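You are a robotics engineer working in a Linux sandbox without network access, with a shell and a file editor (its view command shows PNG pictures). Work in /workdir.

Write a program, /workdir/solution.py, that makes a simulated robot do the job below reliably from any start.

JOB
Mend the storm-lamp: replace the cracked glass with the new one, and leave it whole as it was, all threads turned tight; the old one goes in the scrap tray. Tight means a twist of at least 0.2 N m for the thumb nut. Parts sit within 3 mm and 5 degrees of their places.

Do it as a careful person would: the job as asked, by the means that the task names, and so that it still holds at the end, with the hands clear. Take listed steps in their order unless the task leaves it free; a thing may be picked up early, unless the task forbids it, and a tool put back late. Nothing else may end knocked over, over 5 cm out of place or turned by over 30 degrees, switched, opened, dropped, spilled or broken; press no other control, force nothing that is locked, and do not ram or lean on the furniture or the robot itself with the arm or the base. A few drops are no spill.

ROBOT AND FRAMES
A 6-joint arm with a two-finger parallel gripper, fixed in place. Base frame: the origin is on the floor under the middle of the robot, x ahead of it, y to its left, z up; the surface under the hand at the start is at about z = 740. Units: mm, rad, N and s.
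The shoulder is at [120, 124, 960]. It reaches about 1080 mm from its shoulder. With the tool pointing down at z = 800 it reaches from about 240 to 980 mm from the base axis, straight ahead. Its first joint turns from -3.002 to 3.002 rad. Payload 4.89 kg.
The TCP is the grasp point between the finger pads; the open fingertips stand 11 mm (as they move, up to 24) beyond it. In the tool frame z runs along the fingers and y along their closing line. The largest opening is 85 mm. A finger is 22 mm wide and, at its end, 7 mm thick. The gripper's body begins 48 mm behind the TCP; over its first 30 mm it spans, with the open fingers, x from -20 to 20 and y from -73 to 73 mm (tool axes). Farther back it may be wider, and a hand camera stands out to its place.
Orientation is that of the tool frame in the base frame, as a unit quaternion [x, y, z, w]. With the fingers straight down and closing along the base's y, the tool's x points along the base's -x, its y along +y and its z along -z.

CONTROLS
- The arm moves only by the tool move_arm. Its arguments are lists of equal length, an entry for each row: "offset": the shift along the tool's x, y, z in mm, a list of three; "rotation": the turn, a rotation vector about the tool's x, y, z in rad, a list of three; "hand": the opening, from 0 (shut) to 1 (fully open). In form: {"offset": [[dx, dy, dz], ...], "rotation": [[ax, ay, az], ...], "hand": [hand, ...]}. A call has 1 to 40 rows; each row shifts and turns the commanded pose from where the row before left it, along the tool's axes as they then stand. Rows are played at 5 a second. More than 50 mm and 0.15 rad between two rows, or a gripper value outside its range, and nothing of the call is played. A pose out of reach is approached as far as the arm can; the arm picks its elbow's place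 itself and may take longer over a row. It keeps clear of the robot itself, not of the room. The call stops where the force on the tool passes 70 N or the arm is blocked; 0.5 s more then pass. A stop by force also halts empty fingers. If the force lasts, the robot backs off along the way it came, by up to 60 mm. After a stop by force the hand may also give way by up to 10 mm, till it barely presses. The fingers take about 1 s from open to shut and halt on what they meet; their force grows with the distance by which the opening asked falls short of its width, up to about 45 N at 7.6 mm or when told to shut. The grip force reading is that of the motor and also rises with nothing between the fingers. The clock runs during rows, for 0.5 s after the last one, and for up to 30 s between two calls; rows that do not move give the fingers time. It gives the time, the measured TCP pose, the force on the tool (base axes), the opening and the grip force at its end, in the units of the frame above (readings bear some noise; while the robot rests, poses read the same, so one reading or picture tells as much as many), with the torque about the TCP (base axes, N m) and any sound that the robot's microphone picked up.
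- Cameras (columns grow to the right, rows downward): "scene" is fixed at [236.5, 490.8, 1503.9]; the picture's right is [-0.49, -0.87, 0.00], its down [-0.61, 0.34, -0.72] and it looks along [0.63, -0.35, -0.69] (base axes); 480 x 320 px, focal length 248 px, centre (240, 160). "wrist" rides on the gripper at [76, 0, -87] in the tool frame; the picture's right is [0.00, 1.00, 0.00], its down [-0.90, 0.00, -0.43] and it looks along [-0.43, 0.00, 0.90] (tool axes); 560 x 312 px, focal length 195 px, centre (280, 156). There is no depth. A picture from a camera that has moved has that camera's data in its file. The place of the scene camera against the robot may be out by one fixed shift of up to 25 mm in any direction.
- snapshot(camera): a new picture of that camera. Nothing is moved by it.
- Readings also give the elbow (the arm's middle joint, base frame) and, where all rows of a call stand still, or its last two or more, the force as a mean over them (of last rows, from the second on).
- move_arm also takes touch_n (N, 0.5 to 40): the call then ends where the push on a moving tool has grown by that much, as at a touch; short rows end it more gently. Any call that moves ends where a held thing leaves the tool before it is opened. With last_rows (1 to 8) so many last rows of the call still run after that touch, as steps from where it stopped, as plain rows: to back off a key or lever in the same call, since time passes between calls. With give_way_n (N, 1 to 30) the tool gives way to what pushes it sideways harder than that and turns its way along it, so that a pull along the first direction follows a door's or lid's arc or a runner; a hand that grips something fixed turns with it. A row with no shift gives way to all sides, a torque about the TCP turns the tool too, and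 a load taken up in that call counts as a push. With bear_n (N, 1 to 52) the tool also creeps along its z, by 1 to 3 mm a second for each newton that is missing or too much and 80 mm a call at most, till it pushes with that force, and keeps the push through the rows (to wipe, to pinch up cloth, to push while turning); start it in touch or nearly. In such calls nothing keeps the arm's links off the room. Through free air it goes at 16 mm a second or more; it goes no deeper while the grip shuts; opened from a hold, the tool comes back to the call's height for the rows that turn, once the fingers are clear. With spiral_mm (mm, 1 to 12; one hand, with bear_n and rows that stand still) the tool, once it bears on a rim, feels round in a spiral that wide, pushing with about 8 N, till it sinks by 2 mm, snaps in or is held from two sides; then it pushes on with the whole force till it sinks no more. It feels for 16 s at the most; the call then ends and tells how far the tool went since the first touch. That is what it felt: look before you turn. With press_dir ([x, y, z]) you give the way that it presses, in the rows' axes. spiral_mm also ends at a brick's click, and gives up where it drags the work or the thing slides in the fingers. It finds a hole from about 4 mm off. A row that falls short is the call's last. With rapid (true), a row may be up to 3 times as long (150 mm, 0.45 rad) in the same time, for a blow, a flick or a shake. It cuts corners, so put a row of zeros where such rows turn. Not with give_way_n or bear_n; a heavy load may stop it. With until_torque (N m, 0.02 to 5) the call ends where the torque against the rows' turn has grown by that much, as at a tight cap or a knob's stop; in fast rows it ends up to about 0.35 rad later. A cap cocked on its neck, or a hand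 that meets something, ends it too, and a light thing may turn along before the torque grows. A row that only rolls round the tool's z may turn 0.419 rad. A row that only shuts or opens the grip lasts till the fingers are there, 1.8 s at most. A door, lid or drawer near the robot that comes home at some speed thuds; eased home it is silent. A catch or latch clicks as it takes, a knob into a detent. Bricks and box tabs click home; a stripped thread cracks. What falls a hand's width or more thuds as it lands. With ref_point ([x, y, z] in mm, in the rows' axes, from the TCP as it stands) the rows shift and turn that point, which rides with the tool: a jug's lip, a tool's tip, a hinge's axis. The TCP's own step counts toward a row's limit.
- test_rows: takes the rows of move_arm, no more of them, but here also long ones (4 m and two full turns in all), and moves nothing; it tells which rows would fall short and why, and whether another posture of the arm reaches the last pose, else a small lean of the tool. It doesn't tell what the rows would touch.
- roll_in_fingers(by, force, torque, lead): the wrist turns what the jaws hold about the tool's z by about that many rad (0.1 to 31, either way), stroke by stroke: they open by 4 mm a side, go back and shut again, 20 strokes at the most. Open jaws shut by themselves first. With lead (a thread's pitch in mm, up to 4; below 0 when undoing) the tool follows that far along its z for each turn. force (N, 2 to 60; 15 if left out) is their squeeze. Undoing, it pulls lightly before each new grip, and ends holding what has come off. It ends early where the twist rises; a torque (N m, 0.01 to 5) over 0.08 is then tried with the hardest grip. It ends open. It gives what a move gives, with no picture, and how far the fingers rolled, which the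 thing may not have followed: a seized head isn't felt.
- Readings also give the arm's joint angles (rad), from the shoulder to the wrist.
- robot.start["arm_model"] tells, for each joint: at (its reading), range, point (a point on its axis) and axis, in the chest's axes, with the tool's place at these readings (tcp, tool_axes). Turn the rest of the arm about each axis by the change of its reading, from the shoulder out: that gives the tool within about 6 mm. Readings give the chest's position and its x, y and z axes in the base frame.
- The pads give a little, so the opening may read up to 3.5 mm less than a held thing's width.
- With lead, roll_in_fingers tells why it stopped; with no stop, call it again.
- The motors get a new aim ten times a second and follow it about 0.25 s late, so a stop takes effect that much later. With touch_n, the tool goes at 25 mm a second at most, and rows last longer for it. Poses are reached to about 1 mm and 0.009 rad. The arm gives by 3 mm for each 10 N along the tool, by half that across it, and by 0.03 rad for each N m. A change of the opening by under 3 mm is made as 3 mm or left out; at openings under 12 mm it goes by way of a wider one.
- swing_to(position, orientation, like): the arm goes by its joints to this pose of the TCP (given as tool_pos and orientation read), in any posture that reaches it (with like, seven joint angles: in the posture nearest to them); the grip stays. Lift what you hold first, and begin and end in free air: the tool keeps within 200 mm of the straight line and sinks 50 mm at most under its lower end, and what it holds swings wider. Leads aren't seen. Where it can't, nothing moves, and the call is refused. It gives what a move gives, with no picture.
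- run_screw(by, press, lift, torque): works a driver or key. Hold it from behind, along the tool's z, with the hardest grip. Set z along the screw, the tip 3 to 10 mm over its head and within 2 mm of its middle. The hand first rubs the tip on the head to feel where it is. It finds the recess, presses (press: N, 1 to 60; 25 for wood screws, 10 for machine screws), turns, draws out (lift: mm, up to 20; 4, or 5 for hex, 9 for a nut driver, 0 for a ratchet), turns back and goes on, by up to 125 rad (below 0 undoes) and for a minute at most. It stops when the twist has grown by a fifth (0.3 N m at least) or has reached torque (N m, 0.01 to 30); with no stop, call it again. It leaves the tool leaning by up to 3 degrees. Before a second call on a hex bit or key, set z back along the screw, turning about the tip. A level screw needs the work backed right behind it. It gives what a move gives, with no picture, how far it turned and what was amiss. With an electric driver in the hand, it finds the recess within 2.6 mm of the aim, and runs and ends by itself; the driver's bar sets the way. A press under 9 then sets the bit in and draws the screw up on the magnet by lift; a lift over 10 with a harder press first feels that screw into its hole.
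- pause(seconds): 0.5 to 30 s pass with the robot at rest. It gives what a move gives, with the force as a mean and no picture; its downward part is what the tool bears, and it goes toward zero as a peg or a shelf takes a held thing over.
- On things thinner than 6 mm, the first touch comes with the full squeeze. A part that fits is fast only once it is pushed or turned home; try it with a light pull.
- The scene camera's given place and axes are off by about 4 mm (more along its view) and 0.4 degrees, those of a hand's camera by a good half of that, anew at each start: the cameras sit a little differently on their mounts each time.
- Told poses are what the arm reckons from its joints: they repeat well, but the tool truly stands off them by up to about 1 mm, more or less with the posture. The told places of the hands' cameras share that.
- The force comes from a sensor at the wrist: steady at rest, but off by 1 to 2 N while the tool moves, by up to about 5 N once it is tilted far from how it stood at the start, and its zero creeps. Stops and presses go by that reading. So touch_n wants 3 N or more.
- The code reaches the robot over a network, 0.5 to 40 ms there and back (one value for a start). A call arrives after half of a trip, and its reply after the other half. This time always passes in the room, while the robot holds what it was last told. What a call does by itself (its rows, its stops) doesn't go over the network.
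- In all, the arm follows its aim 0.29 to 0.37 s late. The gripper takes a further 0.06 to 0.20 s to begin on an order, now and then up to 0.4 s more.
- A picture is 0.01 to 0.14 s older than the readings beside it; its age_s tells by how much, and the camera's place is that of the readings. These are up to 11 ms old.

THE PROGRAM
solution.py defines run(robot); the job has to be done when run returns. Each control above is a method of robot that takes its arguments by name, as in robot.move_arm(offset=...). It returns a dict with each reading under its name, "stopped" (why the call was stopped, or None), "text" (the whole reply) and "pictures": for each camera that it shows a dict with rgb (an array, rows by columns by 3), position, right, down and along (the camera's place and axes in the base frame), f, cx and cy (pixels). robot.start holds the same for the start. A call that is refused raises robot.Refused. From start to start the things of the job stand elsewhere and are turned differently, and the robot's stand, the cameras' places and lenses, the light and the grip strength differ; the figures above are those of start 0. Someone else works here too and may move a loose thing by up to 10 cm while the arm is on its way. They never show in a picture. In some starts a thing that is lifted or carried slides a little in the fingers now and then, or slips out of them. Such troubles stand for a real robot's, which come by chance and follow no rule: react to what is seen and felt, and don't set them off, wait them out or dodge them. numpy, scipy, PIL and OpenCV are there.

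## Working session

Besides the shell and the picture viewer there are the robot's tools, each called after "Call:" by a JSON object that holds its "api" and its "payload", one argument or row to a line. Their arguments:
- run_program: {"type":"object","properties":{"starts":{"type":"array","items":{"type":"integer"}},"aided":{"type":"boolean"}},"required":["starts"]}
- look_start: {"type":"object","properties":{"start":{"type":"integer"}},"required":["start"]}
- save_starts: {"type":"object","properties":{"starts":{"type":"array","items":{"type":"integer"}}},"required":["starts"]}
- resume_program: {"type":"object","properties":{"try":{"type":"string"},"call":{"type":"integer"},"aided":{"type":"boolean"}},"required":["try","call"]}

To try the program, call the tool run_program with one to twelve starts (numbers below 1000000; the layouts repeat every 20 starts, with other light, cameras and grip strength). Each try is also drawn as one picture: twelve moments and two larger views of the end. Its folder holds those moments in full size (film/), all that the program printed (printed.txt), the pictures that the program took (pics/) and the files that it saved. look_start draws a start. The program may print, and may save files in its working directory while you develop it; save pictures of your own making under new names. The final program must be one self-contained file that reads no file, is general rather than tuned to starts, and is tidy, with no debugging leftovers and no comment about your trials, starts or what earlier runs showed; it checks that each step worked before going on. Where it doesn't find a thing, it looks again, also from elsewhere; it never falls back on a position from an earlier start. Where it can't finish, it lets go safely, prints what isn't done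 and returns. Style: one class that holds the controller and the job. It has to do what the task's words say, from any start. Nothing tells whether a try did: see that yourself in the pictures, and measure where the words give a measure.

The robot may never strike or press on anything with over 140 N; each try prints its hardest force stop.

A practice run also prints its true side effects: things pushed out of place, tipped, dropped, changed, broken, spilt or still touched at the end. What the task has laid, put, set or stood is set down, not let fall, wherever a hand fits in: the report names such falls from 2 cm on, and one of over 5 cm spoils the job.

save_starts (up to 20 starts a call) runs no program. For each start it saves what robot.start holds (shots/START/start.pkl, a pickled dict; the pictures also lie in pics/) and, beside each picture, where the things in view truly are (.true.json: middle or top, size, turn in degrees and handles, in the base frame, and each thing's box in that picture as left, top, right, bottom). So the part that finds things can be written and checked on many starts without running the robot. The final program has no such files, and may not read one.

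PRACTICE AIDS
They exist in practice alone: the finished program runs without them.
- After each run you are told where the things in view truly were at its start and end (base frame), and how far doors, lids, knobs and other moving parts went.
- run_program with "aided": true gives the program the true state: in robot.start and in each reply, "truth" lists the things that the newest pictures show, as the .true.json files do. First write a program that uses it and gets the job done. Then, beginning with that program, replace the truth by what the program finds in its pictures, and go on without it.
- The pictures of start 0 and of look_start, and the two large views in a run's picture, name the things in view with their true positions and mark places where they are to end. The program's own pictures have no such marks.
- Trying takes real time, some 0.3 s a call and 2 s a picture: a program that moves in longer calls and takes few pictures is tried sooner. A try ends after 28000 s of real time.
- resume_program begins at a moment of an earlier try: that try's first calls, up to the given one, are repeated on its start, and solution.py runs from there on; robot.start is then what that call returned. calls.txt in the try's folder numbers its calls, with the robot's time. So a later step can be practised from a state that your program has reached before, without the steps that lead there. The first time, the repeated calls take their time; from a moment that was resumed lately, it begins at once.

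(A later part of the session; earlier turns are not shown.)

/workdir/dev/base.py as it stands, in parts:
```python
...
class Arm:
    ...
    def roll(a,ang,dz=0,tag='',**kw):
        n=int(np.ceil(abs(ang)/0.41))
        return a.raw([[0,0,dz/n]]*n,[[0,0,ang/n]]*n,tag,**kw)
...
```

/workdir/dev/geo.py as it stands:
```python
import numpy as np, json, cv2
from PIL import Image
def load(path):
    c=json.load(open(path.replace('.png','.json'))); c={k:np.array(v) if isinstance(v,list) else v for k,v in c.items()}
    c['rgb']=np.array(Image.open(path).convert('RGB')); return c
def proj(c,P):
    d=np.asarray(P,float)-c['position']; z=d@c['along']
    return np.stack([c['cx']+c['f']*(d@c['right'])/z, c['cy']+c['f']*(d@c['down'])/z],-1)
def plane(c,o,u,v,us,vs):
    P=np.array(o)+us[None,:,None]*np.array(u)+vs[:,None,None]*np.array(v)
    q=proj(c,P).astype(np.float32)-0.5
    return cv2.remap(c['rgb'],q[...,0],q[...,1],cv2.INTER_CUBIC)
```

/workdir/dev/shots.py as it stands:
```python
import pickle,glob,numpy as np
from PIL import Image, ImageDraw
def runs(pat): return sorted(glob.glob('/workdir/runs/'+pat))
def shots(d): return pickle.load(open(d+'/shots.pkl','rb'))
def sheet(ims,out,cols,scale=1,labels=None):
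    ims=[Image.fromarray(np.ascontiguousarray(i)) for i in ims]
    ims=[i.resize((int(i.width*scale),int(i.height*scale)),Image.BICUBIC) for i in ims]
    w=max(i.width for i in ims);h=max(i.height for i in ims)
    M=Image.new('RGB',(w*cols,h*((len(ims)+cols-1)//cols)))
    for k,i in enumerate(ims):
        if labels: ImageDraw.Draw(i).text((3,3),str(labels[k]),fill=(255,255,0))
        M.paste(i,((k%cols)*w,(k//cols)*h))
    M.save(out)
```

View /tmp/m.png

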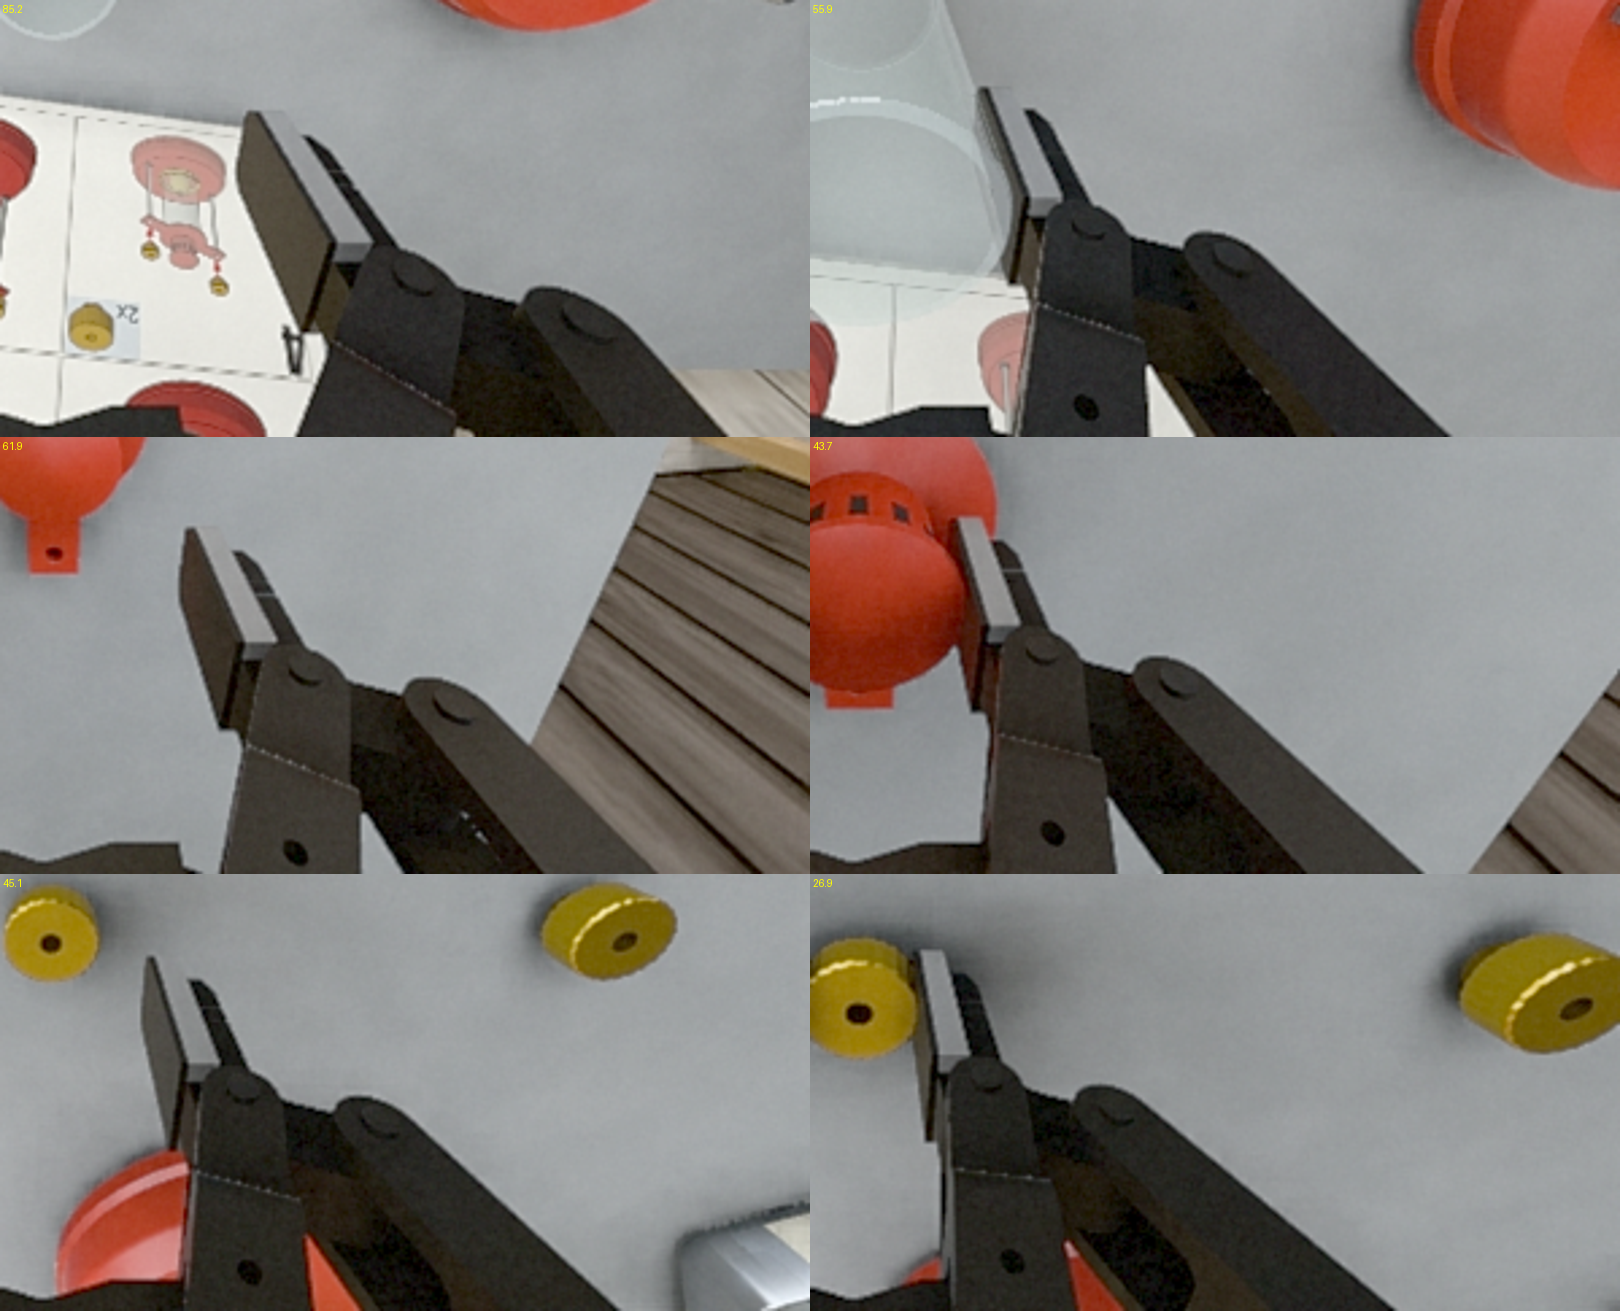

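```bash
mkdir -p /workdir/src; cd /workdir; cat > src/a_shapes.py <<'E'
"""Mend a storm-lamp: take it apart, scrap the cracked glass, fit the new one, and screw it together again.

Units are mm, rad and N. A pose is a 4 x 4 matrix in the base frame. Every part is modelled as a few convex
pieces; the same models are fitted to the hand camera's pictures and keep the hand clear of the parts.
"""
from types import SimpleNamespace

import cv2
import numpy as np
from scipy import ndimage
from scipy.spatial import ConvexHull
from scipy.spatial.transform import Rotation

UP = np.array([0.0, 0.0, 1.0])
TABLE = 740.0
FULLY_OPEN = 85.0


# ------------------------------------------------------------------ poses

def pose_of(position=(0, 0, 0), turn=np.eye(3)):
    pose = np.eye(4)
    pose[:3, :3], pose[:3, 3] = turn, position
    return pose


def spin(x=0.0, y=0.0, z=0.0):
    return Rotation.from_rotvec([x, y, z]).as_matrix()


def turn_between(start, end):
    """Rotation vector, in the base frame, that takes one pose's axes to another's."""
    return Rotation.from_matrix(end[:3, :3] @ start[:3, :3].T).as_rotvec()


def carried(pose, points):
    return np.asarray(points, float) @ pose[:3, :3].T + pose[:3, 3]


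def shifted(pose, shift):
    return pose_of(pose[:3, 3] + shift, pose[:3, :3])


def turned(pose, turn, pivot):
    return pose_of(pivot + turn @ (pose[:3, 3] - pivot), turn @ pose[:3, :3])


def inverse(pose):
    return np.linalg.inv(pose)


def heading(pose):
    return np.arctan2(pose[1, 0], pose[0, 0])


def lean(pose):
    """Angle between a part's own axis and the vertical."""
    return np.arccos(np.clip(pose[2, 2], -1, 1))


def pointing_down(yaw=0.0, pitch=0.0):
    """Tool axes with the fingers down; at yaw 0 the camera faces ahead, and pitch raises the camera's side."""
    return spin(z=yaw) @ spin(y=pitch) @ np.diag([-1.0, 1.0, -1.0])


# ------------------------------------------------------------------ models

def piece(stuff, points, solid=True):
    points = np.asarray(points, float)
    faces = np.unique(ConvexHull(points).equations.round(4), axis=0) if solid else None
    return SimpleNamespace(stuff=stuff, points=points, faces=faces)


def lathed(stuff, *profile, x=0.0):
    """A convex round piece through (radius, height) pairs; a single pair gives a flat mark."""
    sides = 48 if max(radius for radius, _ in profile) > 20 else 24
    angles = np.arange(sides) * 2 * np.pi / sides
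    rings = [np.c_[x + radius * np.cos(angles), radius * np.sin(angles), np.full(sides, height)]
             for radius, height in profile]
    return piece(stuff, np.vstack(rings), solid=len(profile) > 1)


def prism(stuff, half_width, *corners):
    """A convex piece with (y, z) corners that reaches half_width to both sides along x."""
    return piece(stuff, [(x, y, z) for x in (-half_width, half_width) for y, z in corners])


# Each part has its origin in the middle of its foot; the lamp's x runs through both rods, the hood's along its arms.
ROD_PLACES = (-60.0, 60.0)
GLASS_SEAT, HOOD_SEAT, NUT_SEAT, ROD_TOP, BURNER_TOP = 40.0, 133.0, 144.0, 156.0, 69.0
BASE = [lathed("red", (78, 0), (78, 30), (72, 40)), lathed("brass", (33, 40), (33, 48)),
        lathed("vague", (30, 48.1)), lathed("vague", (15, 40), (15, BURNER_TOP))]
for place in ROD_PLACES:
    BASE += [lathed("steel", (5.5, 40), (5.5, 44), x=place), lathed("steel", (3, 44), (3, 137), x=place),
             lathed("steel", (7, 137), (7, 141), x=place), lathed("steel", (3, 144), (3, ROD_TOP), x=place)]
HOOD = [lathed("red", (24, 0), (24, 7)), lathed("red", (36, 6), (36, 11), (19, 17)),
        prism("red", 71, (-11, 8), (11, 8), (11, 11), (-11, 11)), lathed("red", (19, 17), (19, 42)),
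        lathed("red", (22, 42), (22, 44.5), (3, 51))]
HOOD += [lathed("hole", (4, 11.01), x=place) for place in ROD_PLACES]
NUT = [lathed("brass", (7, 0), (7, 8)), lathed("brass", (13.4, 8), (13.4, 18)),
       lathed("hole", (3, 18.01)), lathed("hole", (3, -0.01))]
GLASS = [lathed("glass", (28, 0), (28, 100)), lathed("rim", (26.5, 100.01)), lathed("rim", (26.5, -0.01))]
TRAY = [prism("vague", 66, (-76, 0), (76, 0), (76, 30), (-76, 30))]


def finger_reach(opening):
    """How far the fingertips stand beyond the TCP."""
    return np.interp(opening, [0, 27, 40, 56, 70, 85], [23.7, 23.5, 22.1, 19.6, 16.0, 10.7])


def finger_pieces(opening):
    gap, tip = opening / 2, finger_reach(opening)
    outlines = [(11, (gap, tip), (gap + 7.5, tip), (gap + 7.5, tip - 38), (gap, tip - 38)),
                (7, (gap + 7, tip - 2), (gap + 13, tip - 6), (gap + 14, tip - 42), (gap + 7, tip - 42)),
                (19, (gap + 5, tip - 40), (gap + 12, tip - 36), (gap + 31, tip - 44), (gap + 33, tip - 56),
                 (50, -76), (12, -76))]
    return [prism("hand", half_width, *[(side * y, z) for y, z in corners])
            for side in (-1, 1) for half_width, *corners in outlines] + [
        prism("hand", 20, (-20, -48), (20, -48), (20, -76), (-20, -76))]
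E
cat > dev/lib.py <<'E'
import glob,sys
src=''.join(open(f).read()+'\n' for f in sorted(glob.glob('/workdir/src/[a-c]_*.py')))
exec(compile(src,'lib','exec'))
E
cat > /tmp/b.py <<'E'
import sys,cv2; sys.path.insert(0,'dev')
from shots import *
from lib import *
from geo import proj
ims=[];lab=[]
for r,ks in (('006_start0',(0,3,7,9,13,14)),):
    S=shots('runs/'+r)
    for k in ks:
        c=S[k][2]['pictures']['wrist']; im=c['rgb']; im=(255*(im/255.)**0.6).astype(np.uint8)
        im=cv2.resize(im,None,fx=3,fy=3,interpolation=cv2.INTER_CUBIC)
        T=pose_of(S[k][1]['tool_pos'],Rotation.from_quat(S[k][1]['orientation']).as_matrix())
        for p in finger_pieces(S[k][1]['opening']):
            q=proj(c,carried(T,p.points))*3
            cv2.polylines(im,[cv2.convexHull(q.astype(np.int32))],True,(0,255,0),1)
        ims.append(im[450:,780:]); lab.append(S[k][1]['opening'])
sheet(ims,'/tmp/m.png',2,0.9,lab)
E
python3 /tmp/b.py
```

```text
(no output)
```

View /tmp/m.png

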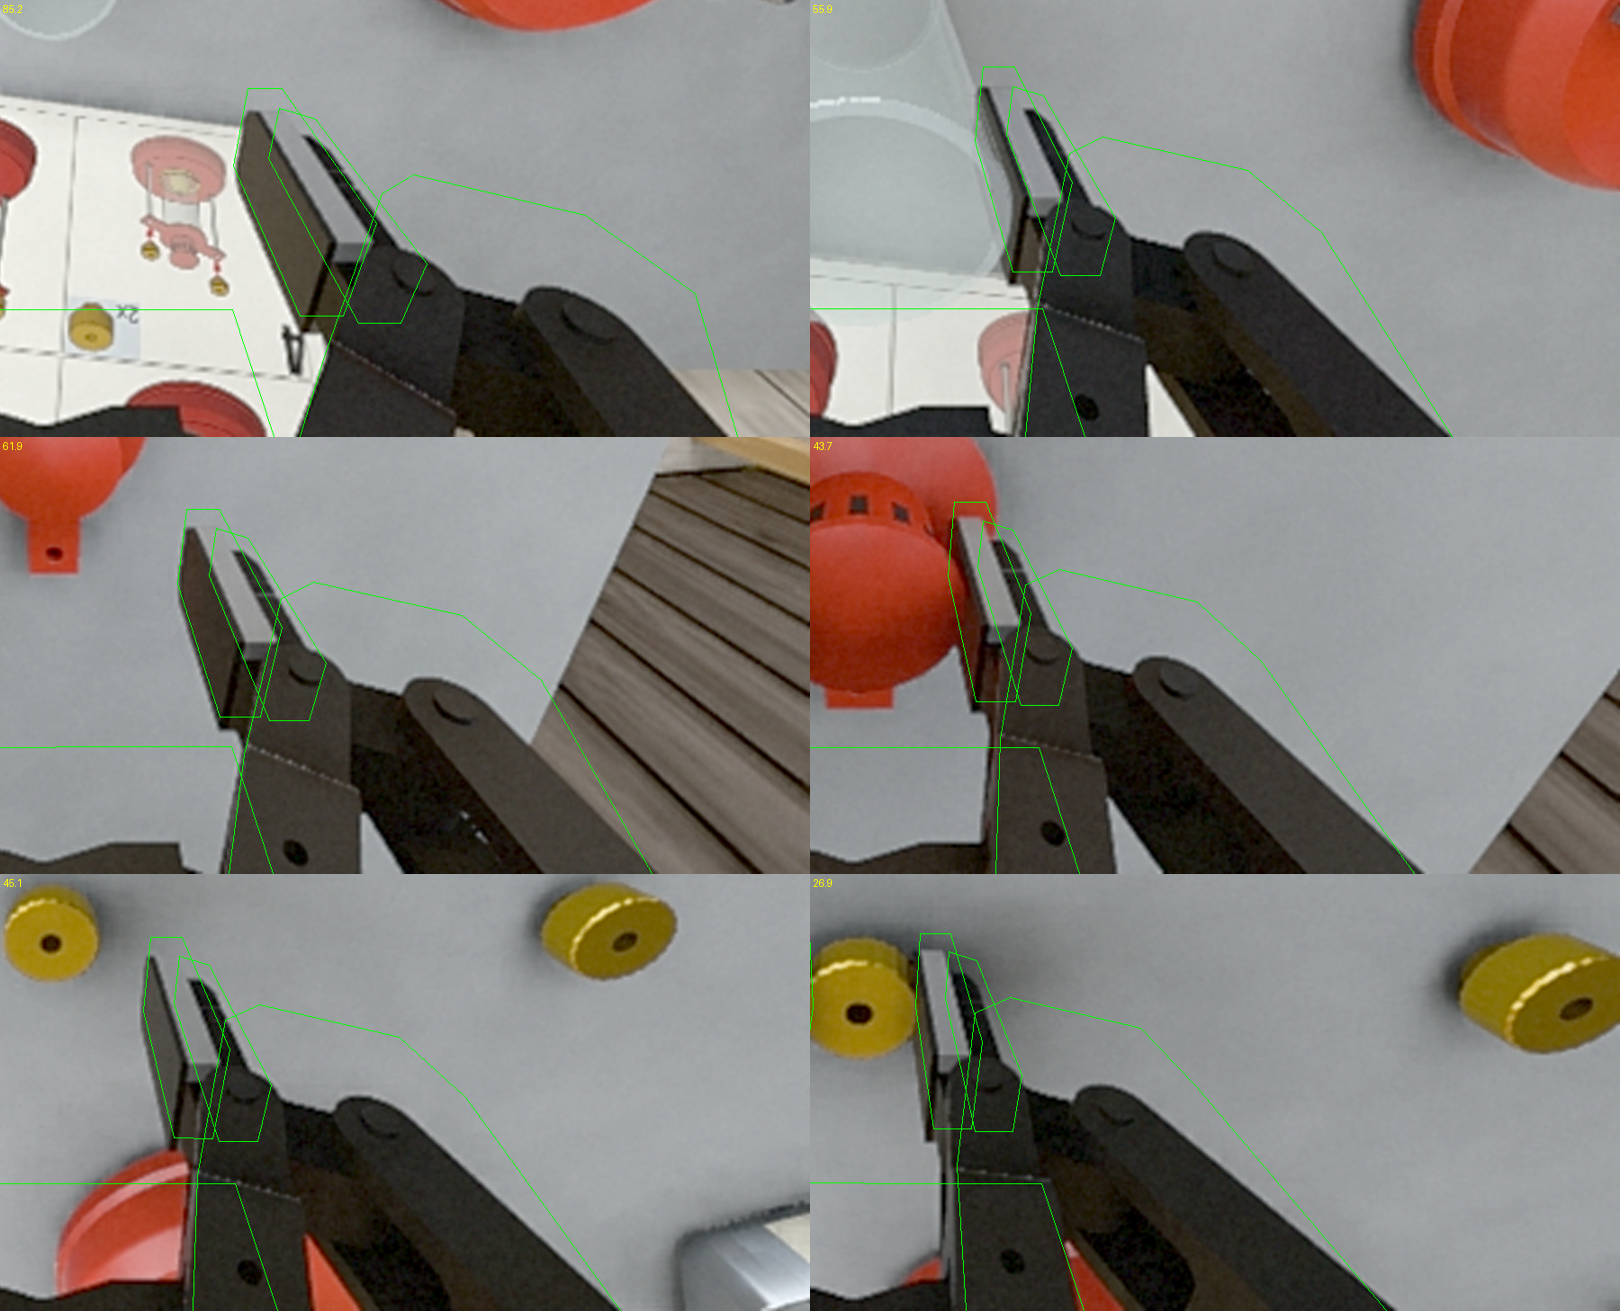

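```bash
cd /workdir; python3 - <<'E'
s=open('src/a_shapes.py').read()
s=s.replace('''(19, (gap + 5, tip - 40), (gap + 12, tip - 36), (gap + 31, tip - 44), (gap + 33, tip - 56),
                 (50, -76), (12, -76))]''','''(19, (gap + 5, tip - 43), (gap + 12, tip - 40), (gap + 30, tip - 48), (gap + 32, tip - 60),
                 (50, -76), (12, -76))]''').replace('''(-20, -48), (20, -48), (20, -76), (-20, -76)''','''(-20, -63), (20, -63), (20, -76), (-20, -76)''')
open('src/a_shapes.py','w').write(s)
E
cat > src/b_vision.py <<'E'
# ------------------------------------------------------------------ pictures

CLEAR_EDGE = {"red": 0.12, "brass": 0.10, "tint": 0.008, "ridge": 0.012}
CLEAR_PATCH = {"red": 0.25, "brass": 0.20, "tint": 0.014}


def blurred(image, sigma):
    return cv2.GaussianBlur(image, (0, 0), sigma)


def grown(mask, pixels):
    disc = cv2.getStructuringElement(cv2.MORPH_ELLIPSE, (2 * pixels + 1, 2 * pixels + 1))
    return cv2.dilate(mask.astype(np.uint8), disc) > 0


def smooth_regions(rgb):
    """Labels of the picture's evenly coloured, roughly grey regions."""
    logs = np.log(blurred(rgb.astype(np.float32), 1.3) + 8)
    slope = np.hypot(*np.gradient(logs.mean(axis=2)))
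    return ndimage.label(~grown((slope > 0.018) | (np.ptp(logs, axis=2) > 0.4), 1))[0]


def table_colour(rgb):
    """The colour of the largest smooth region that is neither black nor glaring."""
    regions = smooth_regions(rgb)
    regions[(rgb.mean(axis=2) < 60) | (rgb.mean(axis=2) > 215)] = 0
    sizes = np.bincount(regions.ravel())
    sizes[0] = 0
    return np.median(rgb[regions == sizes.argmax()], axis=0).astype(np.float32)


def read_picture(picture, grey):
    """A view: the camera's pose and, balanced on the table's grey, a map for each thing that the eye goes by."""
    rgb = picture["rgb"].astype(np.float32) / grey
    red, green, blue = np.moveaxis(blurred(rgb, 0.6), 2, 0)
    logs = np.log(blurred(rgb, 1.2) + 0.03)
    regions = smooth_regions(picture["rgb"])
    plain = (np.ptp(logs, axis=2) < 0.16) & (logs[..., 1] > -0.7) & (logs[..., 1] < 0.45)
    sizes = np.bincount(regions[plain], minlength=regions.max() + 1)
    sizes[0] = 0
    table = (sizes > max(4000, 0.3 * sizes.max()))[regions] & plain
    tint = logs @ np.float32([-0.7, 1.0, -0.3])
    usual = np.median(tint[table]) if table.any() else np.float32(0)
    around = ndimage.median_filter(np.where(table, blurred(tint, 3), usual)[4::8, 4::8], 17)
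    tint = np.where(plain, np.clip(tint - cv2.resize(around, tint.shape[::-1]), -0.02, 0.07), np.float32(0))
    cues = {"red": red - green - 0.4 * np.maximum(green - blue, 0), "brass": green - blue, "tint": tint,
            "ridge": np.log(blurred(rgb.mean(axis=2), 0.6) + 0.03)}
    told = pose_of(picture["position"], np.column_stack([picture[axis] for axis in ("right", "down", "along")]))
    return SimpleNamespace(told=told, camera=told, focal=picture["f"], centre=np.array([picture["cx"], picture["cy"]]),
                           cues=cues, table=table, hand=np.zeros(table.shape, bool))


def project(view, points):
    """Pixel positions and depths of points."""
    local = (points - view.camera[:3, 3]) @ view.camera[:3, :3]
    depth = np.maximum(local[..., 2], 5.0)
    return view.focal * local[..., :2] / depth[..., None] + view.centre - 0.5, depth


def point_at_height(view, pixel, height):
    ray = view.camera[:3, :3] @ np.append((np.asarray(pixel) + 0.5 - view.centre) / view.focal, 1)
    return view.camera[:3, 3] + ray * (height - view.camera[2, 3]) / min(ray[2], -0.05)


def sampled(image, pixels, outside=0):
    """A map's values at a 2-d array of pixel positions."""
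    pixels = np.clip(pixels, -1e4, 1e4).astype(np.float32)
    return cv2.remap(image.astype(np.float32), pixels, None, cv2.INTER_LINEAR, borderValue=outside)


def painted(view, placed):
    """For each pixel, the index of the (piece, pose) that is seen there, the list running from low to high."""
    labels = np.full(view.table.shape, -1, np.int16)
    for index, (part, pose) in enumerate(placed):
        pixels, depth = project(view, carried(pose, part.points))
        if depth.min() > 5 and np.abs(pixels).max() < 1e4:
            cv2.fillConvexPoly(labels, cv2.convexHull((pixels * 16).astype(np.int32)), index, cv2.LINE_8, 4)
    return labels


def covered(view, things):
    return painted(view, [(part, thing.pose) for thing in things for part in thing.pieces]) >= 0


# ------------------------------------------------------------------ fitting models to pictures

def outline(view, part, pose, spacing=2.5):
    """Points along a piece's outline (in its own frame), their pixels and the outward normals."""
    pixels, depth = project(view, carried(pose, part.points))
    if depth.min() <= 5:
        return np.zeros((0, 3)), np.zeros((0, 2)), np.zeros((0, 2))
    corners = cv2.convexHull(pixels.astype(np.float32), returnPoints=False)[:, 0]
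    ahead = np.roll(corners, -1)
    sides = pixels[ahead] - pixels[corners]
    lengths = np.linalg.norm(sides, axis=1) + 1e-9
    ends = np.cumsum(lengths)
    stations = np.arange(0, ends[-1], max(spacing, ends[-1] / 150))
    side = np.searchsorted(ends, stations, side="right")
    share = 1 - (ends[side] - stations) / lengths[side]
    points = part.points[corners[side]] + share[:, None] * (part.points[ahead[side]] - part.points[corners[side]])
    normals = np.c_[sides[side, 1], -sides[side, 0]] / lengths[side, None]
    return points, project(view, carried(pose, points))[0], normals


def cue_between(inner, outer):
    """The map that shows the border between two stuffs, and whether it falls (+1) or rises (-1) outwards."""
    if inner == "rim":
        return ("ridge", 1) if outer in ("table", "glass", "rim") else None
    if inner == "glass":
        return ("tint", 1) if outer == "table" else None
    if {inner, outer} <= {"red", "brass", "steel", "hole", "table"}:
        for colour in ("brass", "red"):
            if (inner == colour) != (outer == colour):
                return colour, 1 if inner == colour else -1
    return None


def expected_edges(view, thing, others):
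    """The parts of a thing's outline that ought to show in a view: (cue, sign, points, normals) for each."""
    placed = [(part, owner.pose, owner is thing) for owner in [thing] + others for part in owner.pieces]
    placed.sort(key=lambda entry: carried(entry[1], entry[0].points)[:, 2].max())
    labels = painted(view, [entry[:2] for entry in placed])
    labels[view.hand] = len(placed)
    labels = np.pad(labels[2:-2, 2:-2], 2, constant_values=len(placed))
    stuffs = [entry[0].stuff for entry in placed] + ["hand", "table"]
    own = np.array([entry[2] for entry in placed] + [False, False])

    def label_at(pixels):
        columns, rows = np.clip(np.rint(pixels), 0, np.array(labels.shape[::-1]) - 1).astype(int).T
        return labels[rows, columns]

    edges = []
    for index, (part, pose, _) in enumerate(placed):
        if not own[index] or part.stuff == "vague":
            continue
        points, pixels, normals = outline(view, part, pose)
        inner, outer = label_at(pixels - 1.2 * normals), label_at(pixels + 2.5 * normals)
        see_through = part.stuff in ("glass", "rim")
        shown = own[inner] if see_through else (inner == index) & (outer < index)
        for label in np.unique(outer[shown]):
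            cue = cue_between(part.stuff, stuffs[label])
            if cue:
                chosen = shown & (outer == label)
                edges.append((*cue, points[chosen], normals[chosen]))
    return edges


def find_edges(view, cue, sign, pixels, normals, reach):
    """How far along each normal the edge lies, and how clear it is (1 and more: clear)."""
    steps = np.arange(-reach - 3, reach + 3.25, 0.5)
    line = pixels[:, None] + steps[:, None] * normals[:, None]
    across = normals[:, None, ::-1] * (1, -1)
    profile = sum(sampled(view.cues[cue], line + aside * across) for aside in (-1, 0, 1)) / 3
    if cue == "ridge":
        response = profile[:, 4:-4] - (profile[:, :-8] + profile[:, 8:]) / 2
    else:
        response = sign * (profile[:, 2:-6] - profile[:, 6:-2])
    response /= CLEAR_EDGE[cue]
    offsets = steps[4:-4]
    peaked = (response[:, 2:-2] >= response[:, 1:-3]) & (response[:, 2:-2] >= response[:, 3:-1])
    merit = np.sqrt(np.maximum(response[:, 2:-2], 0)) * peaked * np.exp(-0.5 * (offsets[2:-2] / reach) ** 2)
    best, rows = merit.argmax(axis=1) + 2, np.arange(len(pixels))
    before, peak, after = (response[rows, best + k] for k in (-2, 0, 2))
    between = np.clip((after - before) / np.maximum(2 * (2 * peak - before - after), 1e-6), -0.5, 0.5)
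    return offsets[best] + between, peak * (merit.max(axis=1) > 0)


def edge_equations(view, thing, edges, reach):
    """Misfits of the outline, their weights, and their slopes for a shift and turn of the thing and of the camera."""
    misfits, weights, slopes = [np.zeros(0)], [np.zeros(0)], [np.zeros((0, 12))]
    axes, place = view.camera[:3, :3], view.camera[:3, 3]
    for cue, sign, points, normals in edges:
        points = carried(thing.pose, points)
        pixels, depth = project(view, points)
        misfit, clarity = find_edges(view, cue, sign, pixels, normals, reach)
        local = (points - place) @ axes
        pull = view.focal / depth[:, None] * np.c_[normals, -(normals * local[:, :2]).sum(axis=1) / depth]
        push = pull @ axes.T
        slopes.append(np.c_[push, np.cross(points - middle_of(thing), push), -pull, -np.cross(local, pull)])
        misfits.append(misfit)
        weights.append(np.clip(2 * clarity - 1, 0, 1) * (0.4 if cue == "tint" else 1.0))
    return np.concatenate(misfits), np.concatenate(weights), np.concatenate(slopes)


def middle_of(thing):
    return carried(thing.pose, [0, 0, thing.height / 2])


def fit(thing, views, others, slack, reaches=(10, 6, 4, 3, 2, 2), camera_slack=None):
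    """Move a thing until its outline lies on the views' edges; returns the share of the outline that does.

    slack says how far it may stray along and about x, y and z. With camera_slack, the camera's seat on the
    hand is corrected too.
    """
    stiffness = 1 / np.square(np.r_[slack, camera_slack if camera_slack else [1e-6] * 6] + 1e-6)
    strayed = np.zeros(12)
    for reach in reaches:
        parts = [edge_equations(view, thing, expected_edges(view, thing, others), reach) for view in views]
        misfit, weight, slope = (np.concatenate(column) for column in zip(*parts))
        step = np.zeros(12)
        for width in (0.6, 0.4, 0.25, 0.25):
            trust = weight / (1 + ((misfit - slope @ step) / (width * reach)) ** 2) ** 2
            step = np.linalg.solve((slope.T * trust) @ slope + np.diag(stiffness),
                                   slope.T @ (trust * misfit) - stiffness * strayed)
        strayed += step
        thing.pose = shifted(turned(thing.pose, spin(*step[3:6]), middle_of(thing)), step[:3])
        if camera_slack:
            for view in views:
                view.camera = view.camera @ pose_of(step[6:9], spin(*step[9:]))
    matched = (weight > 0.2) & (np.abs(misfit - slope @ step) < 1.0)
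    return matched.sum() / max(len(matched), 25)
E
cat > dev/vt.py <<'E'
import sys,cv2,time; sys.path.insert(0,'/workdir/dev')
from shots import *
from lib import *
np.set_printoptions(precision=2,suppress=True,linewidth=170)
MOUNT=pose_of([75.75,0,-87.5],np.column_stack([[0,1,0],[-0.9027,0,-0.4303],[-0.4303,0,0.9027]]))
def mkview(s,grey,fix=np.eye(4)):
    v=read_picture(s[2]['pictures']['wrist'],grey); v.rgb=s[2]['pictures']['wrist']['rgb']; v.camera=v.told@fix
    v.tool=v.told@inverse(MOUNT); v.truth=s[2].get('truth'); v.opening=s[1]['opening']
    v.hand=grown(painted(v,[(p,v.tool) for p in finger_pieces(v.opening)])>=0,1)
    return v
def thing(pieces,pose,h): return SimpleNamespace(pieces=pieces,pose=pose,height=h)
def draw(v,t,others,k=3,pad=15,crop=True):
    im=cv2.resize(v.rgb,None,fx=k,fy=k,interpolation=cv2.INTER_CUBIC); al=[]
    for cue,sign,pts,n in expected_edges(v,t,others):
        px=project(v,carried(t.pose,pts))[0]; m,c=find_edges(v,cue,sign,px,n,2); al.append(px)
        for p,nn,mm,cc in zip(px,n,m,c):
            ok=cc>0.75 and abs(mm)<1
            cv2.circle(im,tuple(((p+.5)*k*16-8).astype(int)),12,(0,255,0) if ok else (0,0,255),-1,cv2.LINE_AA,4)
    if crop and al:
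        al=np.vstack(al); a=np.maximum((al.min(0)-pad)*k,0).astype(int); b=((al.max(0)+pad)*k).astype(int); im=im[a[1]:b[1],a[0]:b[0]]
    return im
def tr(views,name): return [t for v in views for t in v.truth if t['name']==name]
E
cat > /tmp/b.py <<'E'
import sys; sys.path.insert(0,'dev')
from vt import *
ims=[]
for r in runs('010_*'):
    S=shots(r); grey=table_colour(S[0][2]['pictures']['wrist']['rgb']); print(r[-7:],grey)
    t=time.time(); v=mkview(S[0],grey); 
    im=v.rgb.copy(); im[v.table]=im[v.table]*[0.6,0.6,1]; im[v.cues['tint']>0.014]=(0,255,0); im[v.cues['red']>0.25]=(255,0,255); im[v.cues['brass']>0.2]=(255,255,0);ims.append(im)
print(time.time()-t)
sheet(ims,'/tmp/m.png',3,1)
E
python3 /tmp/b.py
```

```text
_start1 [109. 105. 100.]
start11 [136. 135. 134.]
start13 [145. 141. 136.]
start14 [155. 155. 152.]
start15 [139. 139. 136.]
start17 [124. 121. 114.]
start19 [121. 129. 132.]
_start3 [117. 115. 110.]
_start4 [142. 142. 137.]
_start5 [125. 121. 118.]
_start7 [145. 140. 129.]
_start9 [161. 159. 152.]
0.05508732795715332
```

View /tmp/m.png

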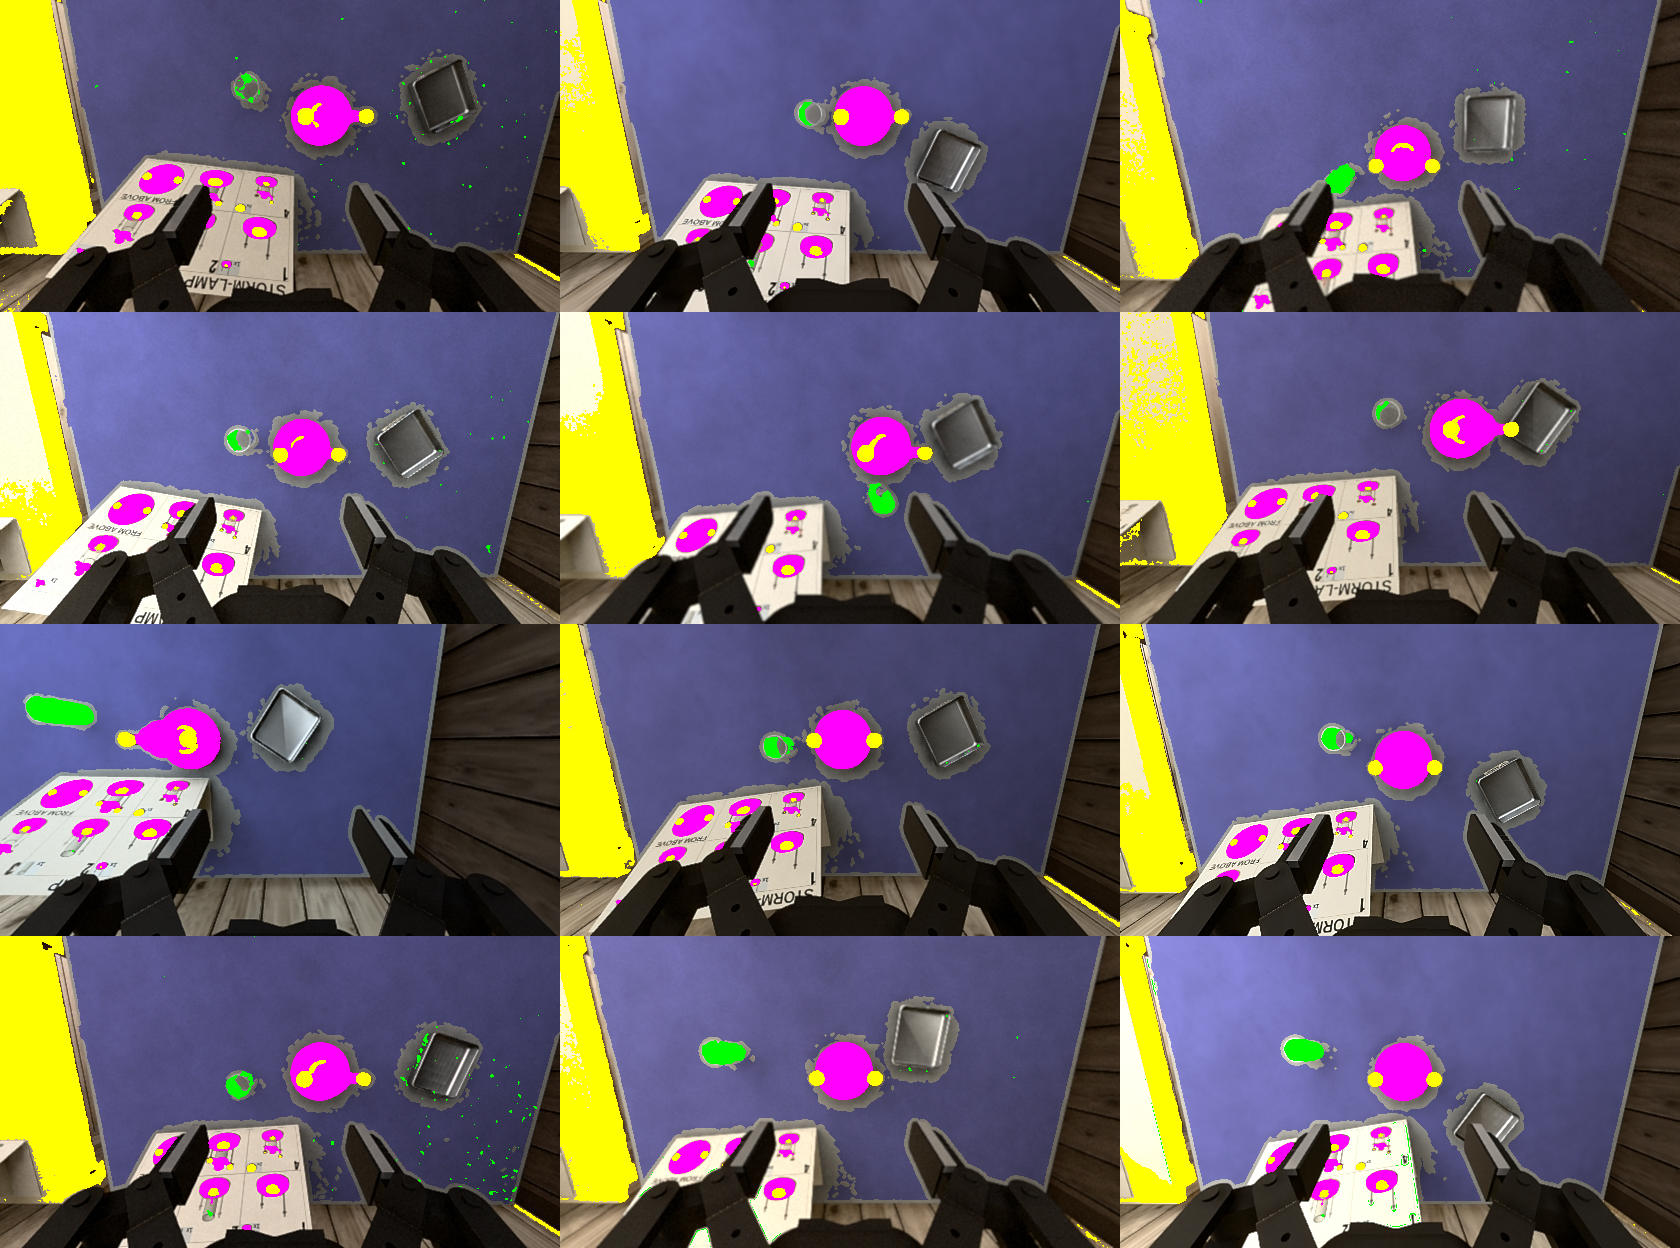

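```bash
cd /workdir; sed -i 's/slope > 0.018/slope > 0.028/' src/b_vision.py; cat > /tmp/b.py <<'E'
import sys; sys.path.insert(0,'dev')
from vt import *
ims=[]; FIX={}
def lampthings(L):
    nuts=[piece(p.stuff,p.points+[x,0,NUT_SEAT],p.faces is not None) for x in ROD_PLACES for p in NUT[1:3]]
    base=[p for p in BASE if p.points[:,2].max()<150]
    hood=[piece(p.stuff,p.points+[0,0,HOOD_SEAT]) for p in HOOD[:5]]
    return thing(base+nuts+hood+[lathed('vague',(28,40),(28,139))],L,156)
for r in runs('010_*'):
    S=shots(r); grey=table_colour(S[0][2]['pictures']['wrist']['rgb'])
    V=[mkview(s,grey) for s in S]
    c=tr(V,'storm-lamp base')[0]['centre']
    L=pose_of([c[0]+3,c[1]-2,740],spin(z=np.pi/2+0.05)); T=lampthings(L); t=time.time()
    use=V[3:9]
    q0=fit(T,use,[],[20,20,0,0,0,0.3],(10,6,4))
    q=fit(T,use,[],[20,20,1,0,0,0.3],(6,4,3,2,2,2),[3,3,3,.01,.01,.01])
    fix=inverse(use[0].told)@use[0].camera; FIX[r]=fix
    print(r[-7:],'q %.2f %.2f'%(q0,q),'err',T.pose[:3,3]-[c[0],c[1],740],'yaw %.2f'%np.degrees(heading(T.pose)),'fix',fix[:3,3],Rotation.from_matrix(fix[:3,:3]).as_rotvec()*1000,'t %.1f'%(time.time()-t))
    res=[]
    for v in use:
        T2=lampthings(T.pose.copy()); fit(T2,[v],[],[20,20,0,0,0,0.3],(3,2,2)); res.append(np.r_[(T2.pose-T.pose)[:2,3],np.degrees(heading(T2.pose)-heading(T.pose))])
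    print('      single',np.array(res).ravel())
    if len(ims)<12: ims+=[draw(v,T,[]) for v in (V[5],V[6],V[8])]
pickle.dump(FIX,open('/tmp/fix.pkl','wb'))
sheet(ims,'/tmp/m.png',3,0.85)
E
python3 /tmp/b.py
```

```text
_start1 q 0.50 0.68 err [ 0.2   0.25 -0.36] yaw 89.78 fix [-0.26  1.81  1.51] [ 3.62 -0.55  2.78] t 0.4
      single [ 0.32 -0.08  0.19 -0.19  0.26  0.14  0.06  0.02 -0.09  0.11 -0.12  0.01 -0.12 -0.02 -0.02  0.02  0.08  0.  ]
start11 q 0.37 0.68 err [-1.15  0.28 -1.73] yaw 89.83 fix [-0.2   2.38 -1.99] [ 6.74 -5.24  1.68] t 0.4
      single [ 0.06  0.26  0.07 -0.34  0.23 -0.1  -0.3   0.04 -0.06  0.07  0.1  -0.    0.08 -0.21  0.08  0.11 -0.11 -0.05]
start13 q 0.30 0.67 err [-0.07  0.84 -0.82] yaw 89.97 fix [ 2.49  1.33 -5.83] [ 6.87 -6.3  -3.59] t 0.4
      single [ 0.28 -0.38  0.29  0.15  0.16 -0.72  0.03 -0.04  0.1  -0.03  0.   -0.1   0.07  0.09  0.09  0.03  0.    0.02]
start14 q 0.26 0.68 err [-0.73 -0.55 -0.26] yaw 90.10 fix [ 0.68  0.63 -7.6 ] [ 7.02 -3.51  2.59] t 0.4
      single [ 0.07  0.05 -0.09 -0.3  -0.01 -0.06  0.05  0.17  0.05  0.05  0.05  0.01  0.01 -0.12  0.03 -0.06 -0.1  -0.02]
start15 q 0.39 0.65 err [-0.28  0.51 -0.5 ] yaw 90.17 fix [ 0.72  2.75 -0.65] [ 6.53 -6.9  -2.2 ] t 0.4
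      single [ 0.31 -0.58  0.46  0.74 -0.15 -0.83 -0.12 -0.08 -0.08 -0.09  0.01  0.    0.16  0.15  0.14  0.1  -0.09  0.02]
start17 q 0.37 0.67 err [-0.28 -0.47 -1.74] yaw 89.65 fix [-0.71  2.67 -1.8 ] [ 5.73 -1.71  2.33] t 0.4
      single [ 0.62 -0.07  0.4  -0.13 -0.02 -0.19 -0.01 -0.12 -0.01  0.11 -0.18  0.04 -0.16 -0.05  0.11  0.06  0.24 -0.05]
start19 q 0.45 0.68 err [-0.07  1.02 -0.25] yaw 90.17 fix [-1.25  2.55  5.86] [7.57 2.66 1.36] t 0.4
      single [-0.2   0.39  0.05 -0.33  0.13 -0.11 -0.01  0.16  0.07  0.15 -0.05 -0.03 -0.11 -0.1  -0.02  0.06  0.05 -0.05]
_start3 q 0.30 0.68 err [-0.15 -0.07 -0.1 ] yaw 90.14 fix [-0.28  2.67 -5.21] [2.06 6.2  2.28] t 0.4
      single [ 0.4   0.17  0.09 -0.11  0.19 -0.19  0.15  0.06 -0.04  0.02 -0.02  0.04 -0.01 -0.06  0.12 -0.06  0.01 -0.09]
_start4 q 0.41 0.69 err [-0.24  0.33 -0.66] yaw 90.02 fix [-0.   -1.61 -0.46] [7.77 1.3  2.93] t 0.4
      single [-0.26  0.35 -0.07  0.04  0.19 -0.1  -0.14  0.18 -0.    0.06  0.03  0.04 -0.   -0.09  0.03  0.06 -0.07 -0.06]
_start5 q 0.45 0.67 err [-0.    0.13 -0.22] yaw 89.87 fix [ 2.19 -0.43  0.79] [ 4.62 -4.05  0.85] t 0.4
      single [ 0.59  0.05  0.16 -0.17 -0.   -0.28 -0.08 -0.06 -0.02  0.08  0.02  0.02 -0.02 -0.11  0.    0.01  0.04 -0.02]
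_start7 q 0.41 0.67 err [-0.48  0.13 -0.92] yaw 89.93 fix [-2.63  0.31 -2.3 ] [2.01 5.64 4.26] t 0.4
      single [ 0.36  0.54  0.41 -0.19  0.26 -0.47 -0.04  0.18 -0.01  0.08 -0.01  0.03 -0.04 -0.09  0.06  0.06 -0.   -0.04]
_start9 q 0.35 0.68 err [-0.17 -0.46 -0.35] yaw 90.14 fix [ 1.02  0.13 -2.41] [ 9.71  2.68 -1.19] t 0.4
      single [ 0.32  0.17  0.32 -0.2   0.19 -0.32  0.2   0.18  0.02 -0.02 -0.09  0.08 -0.07  0.03  0.06 -0.   -0.02 -0.06]
```

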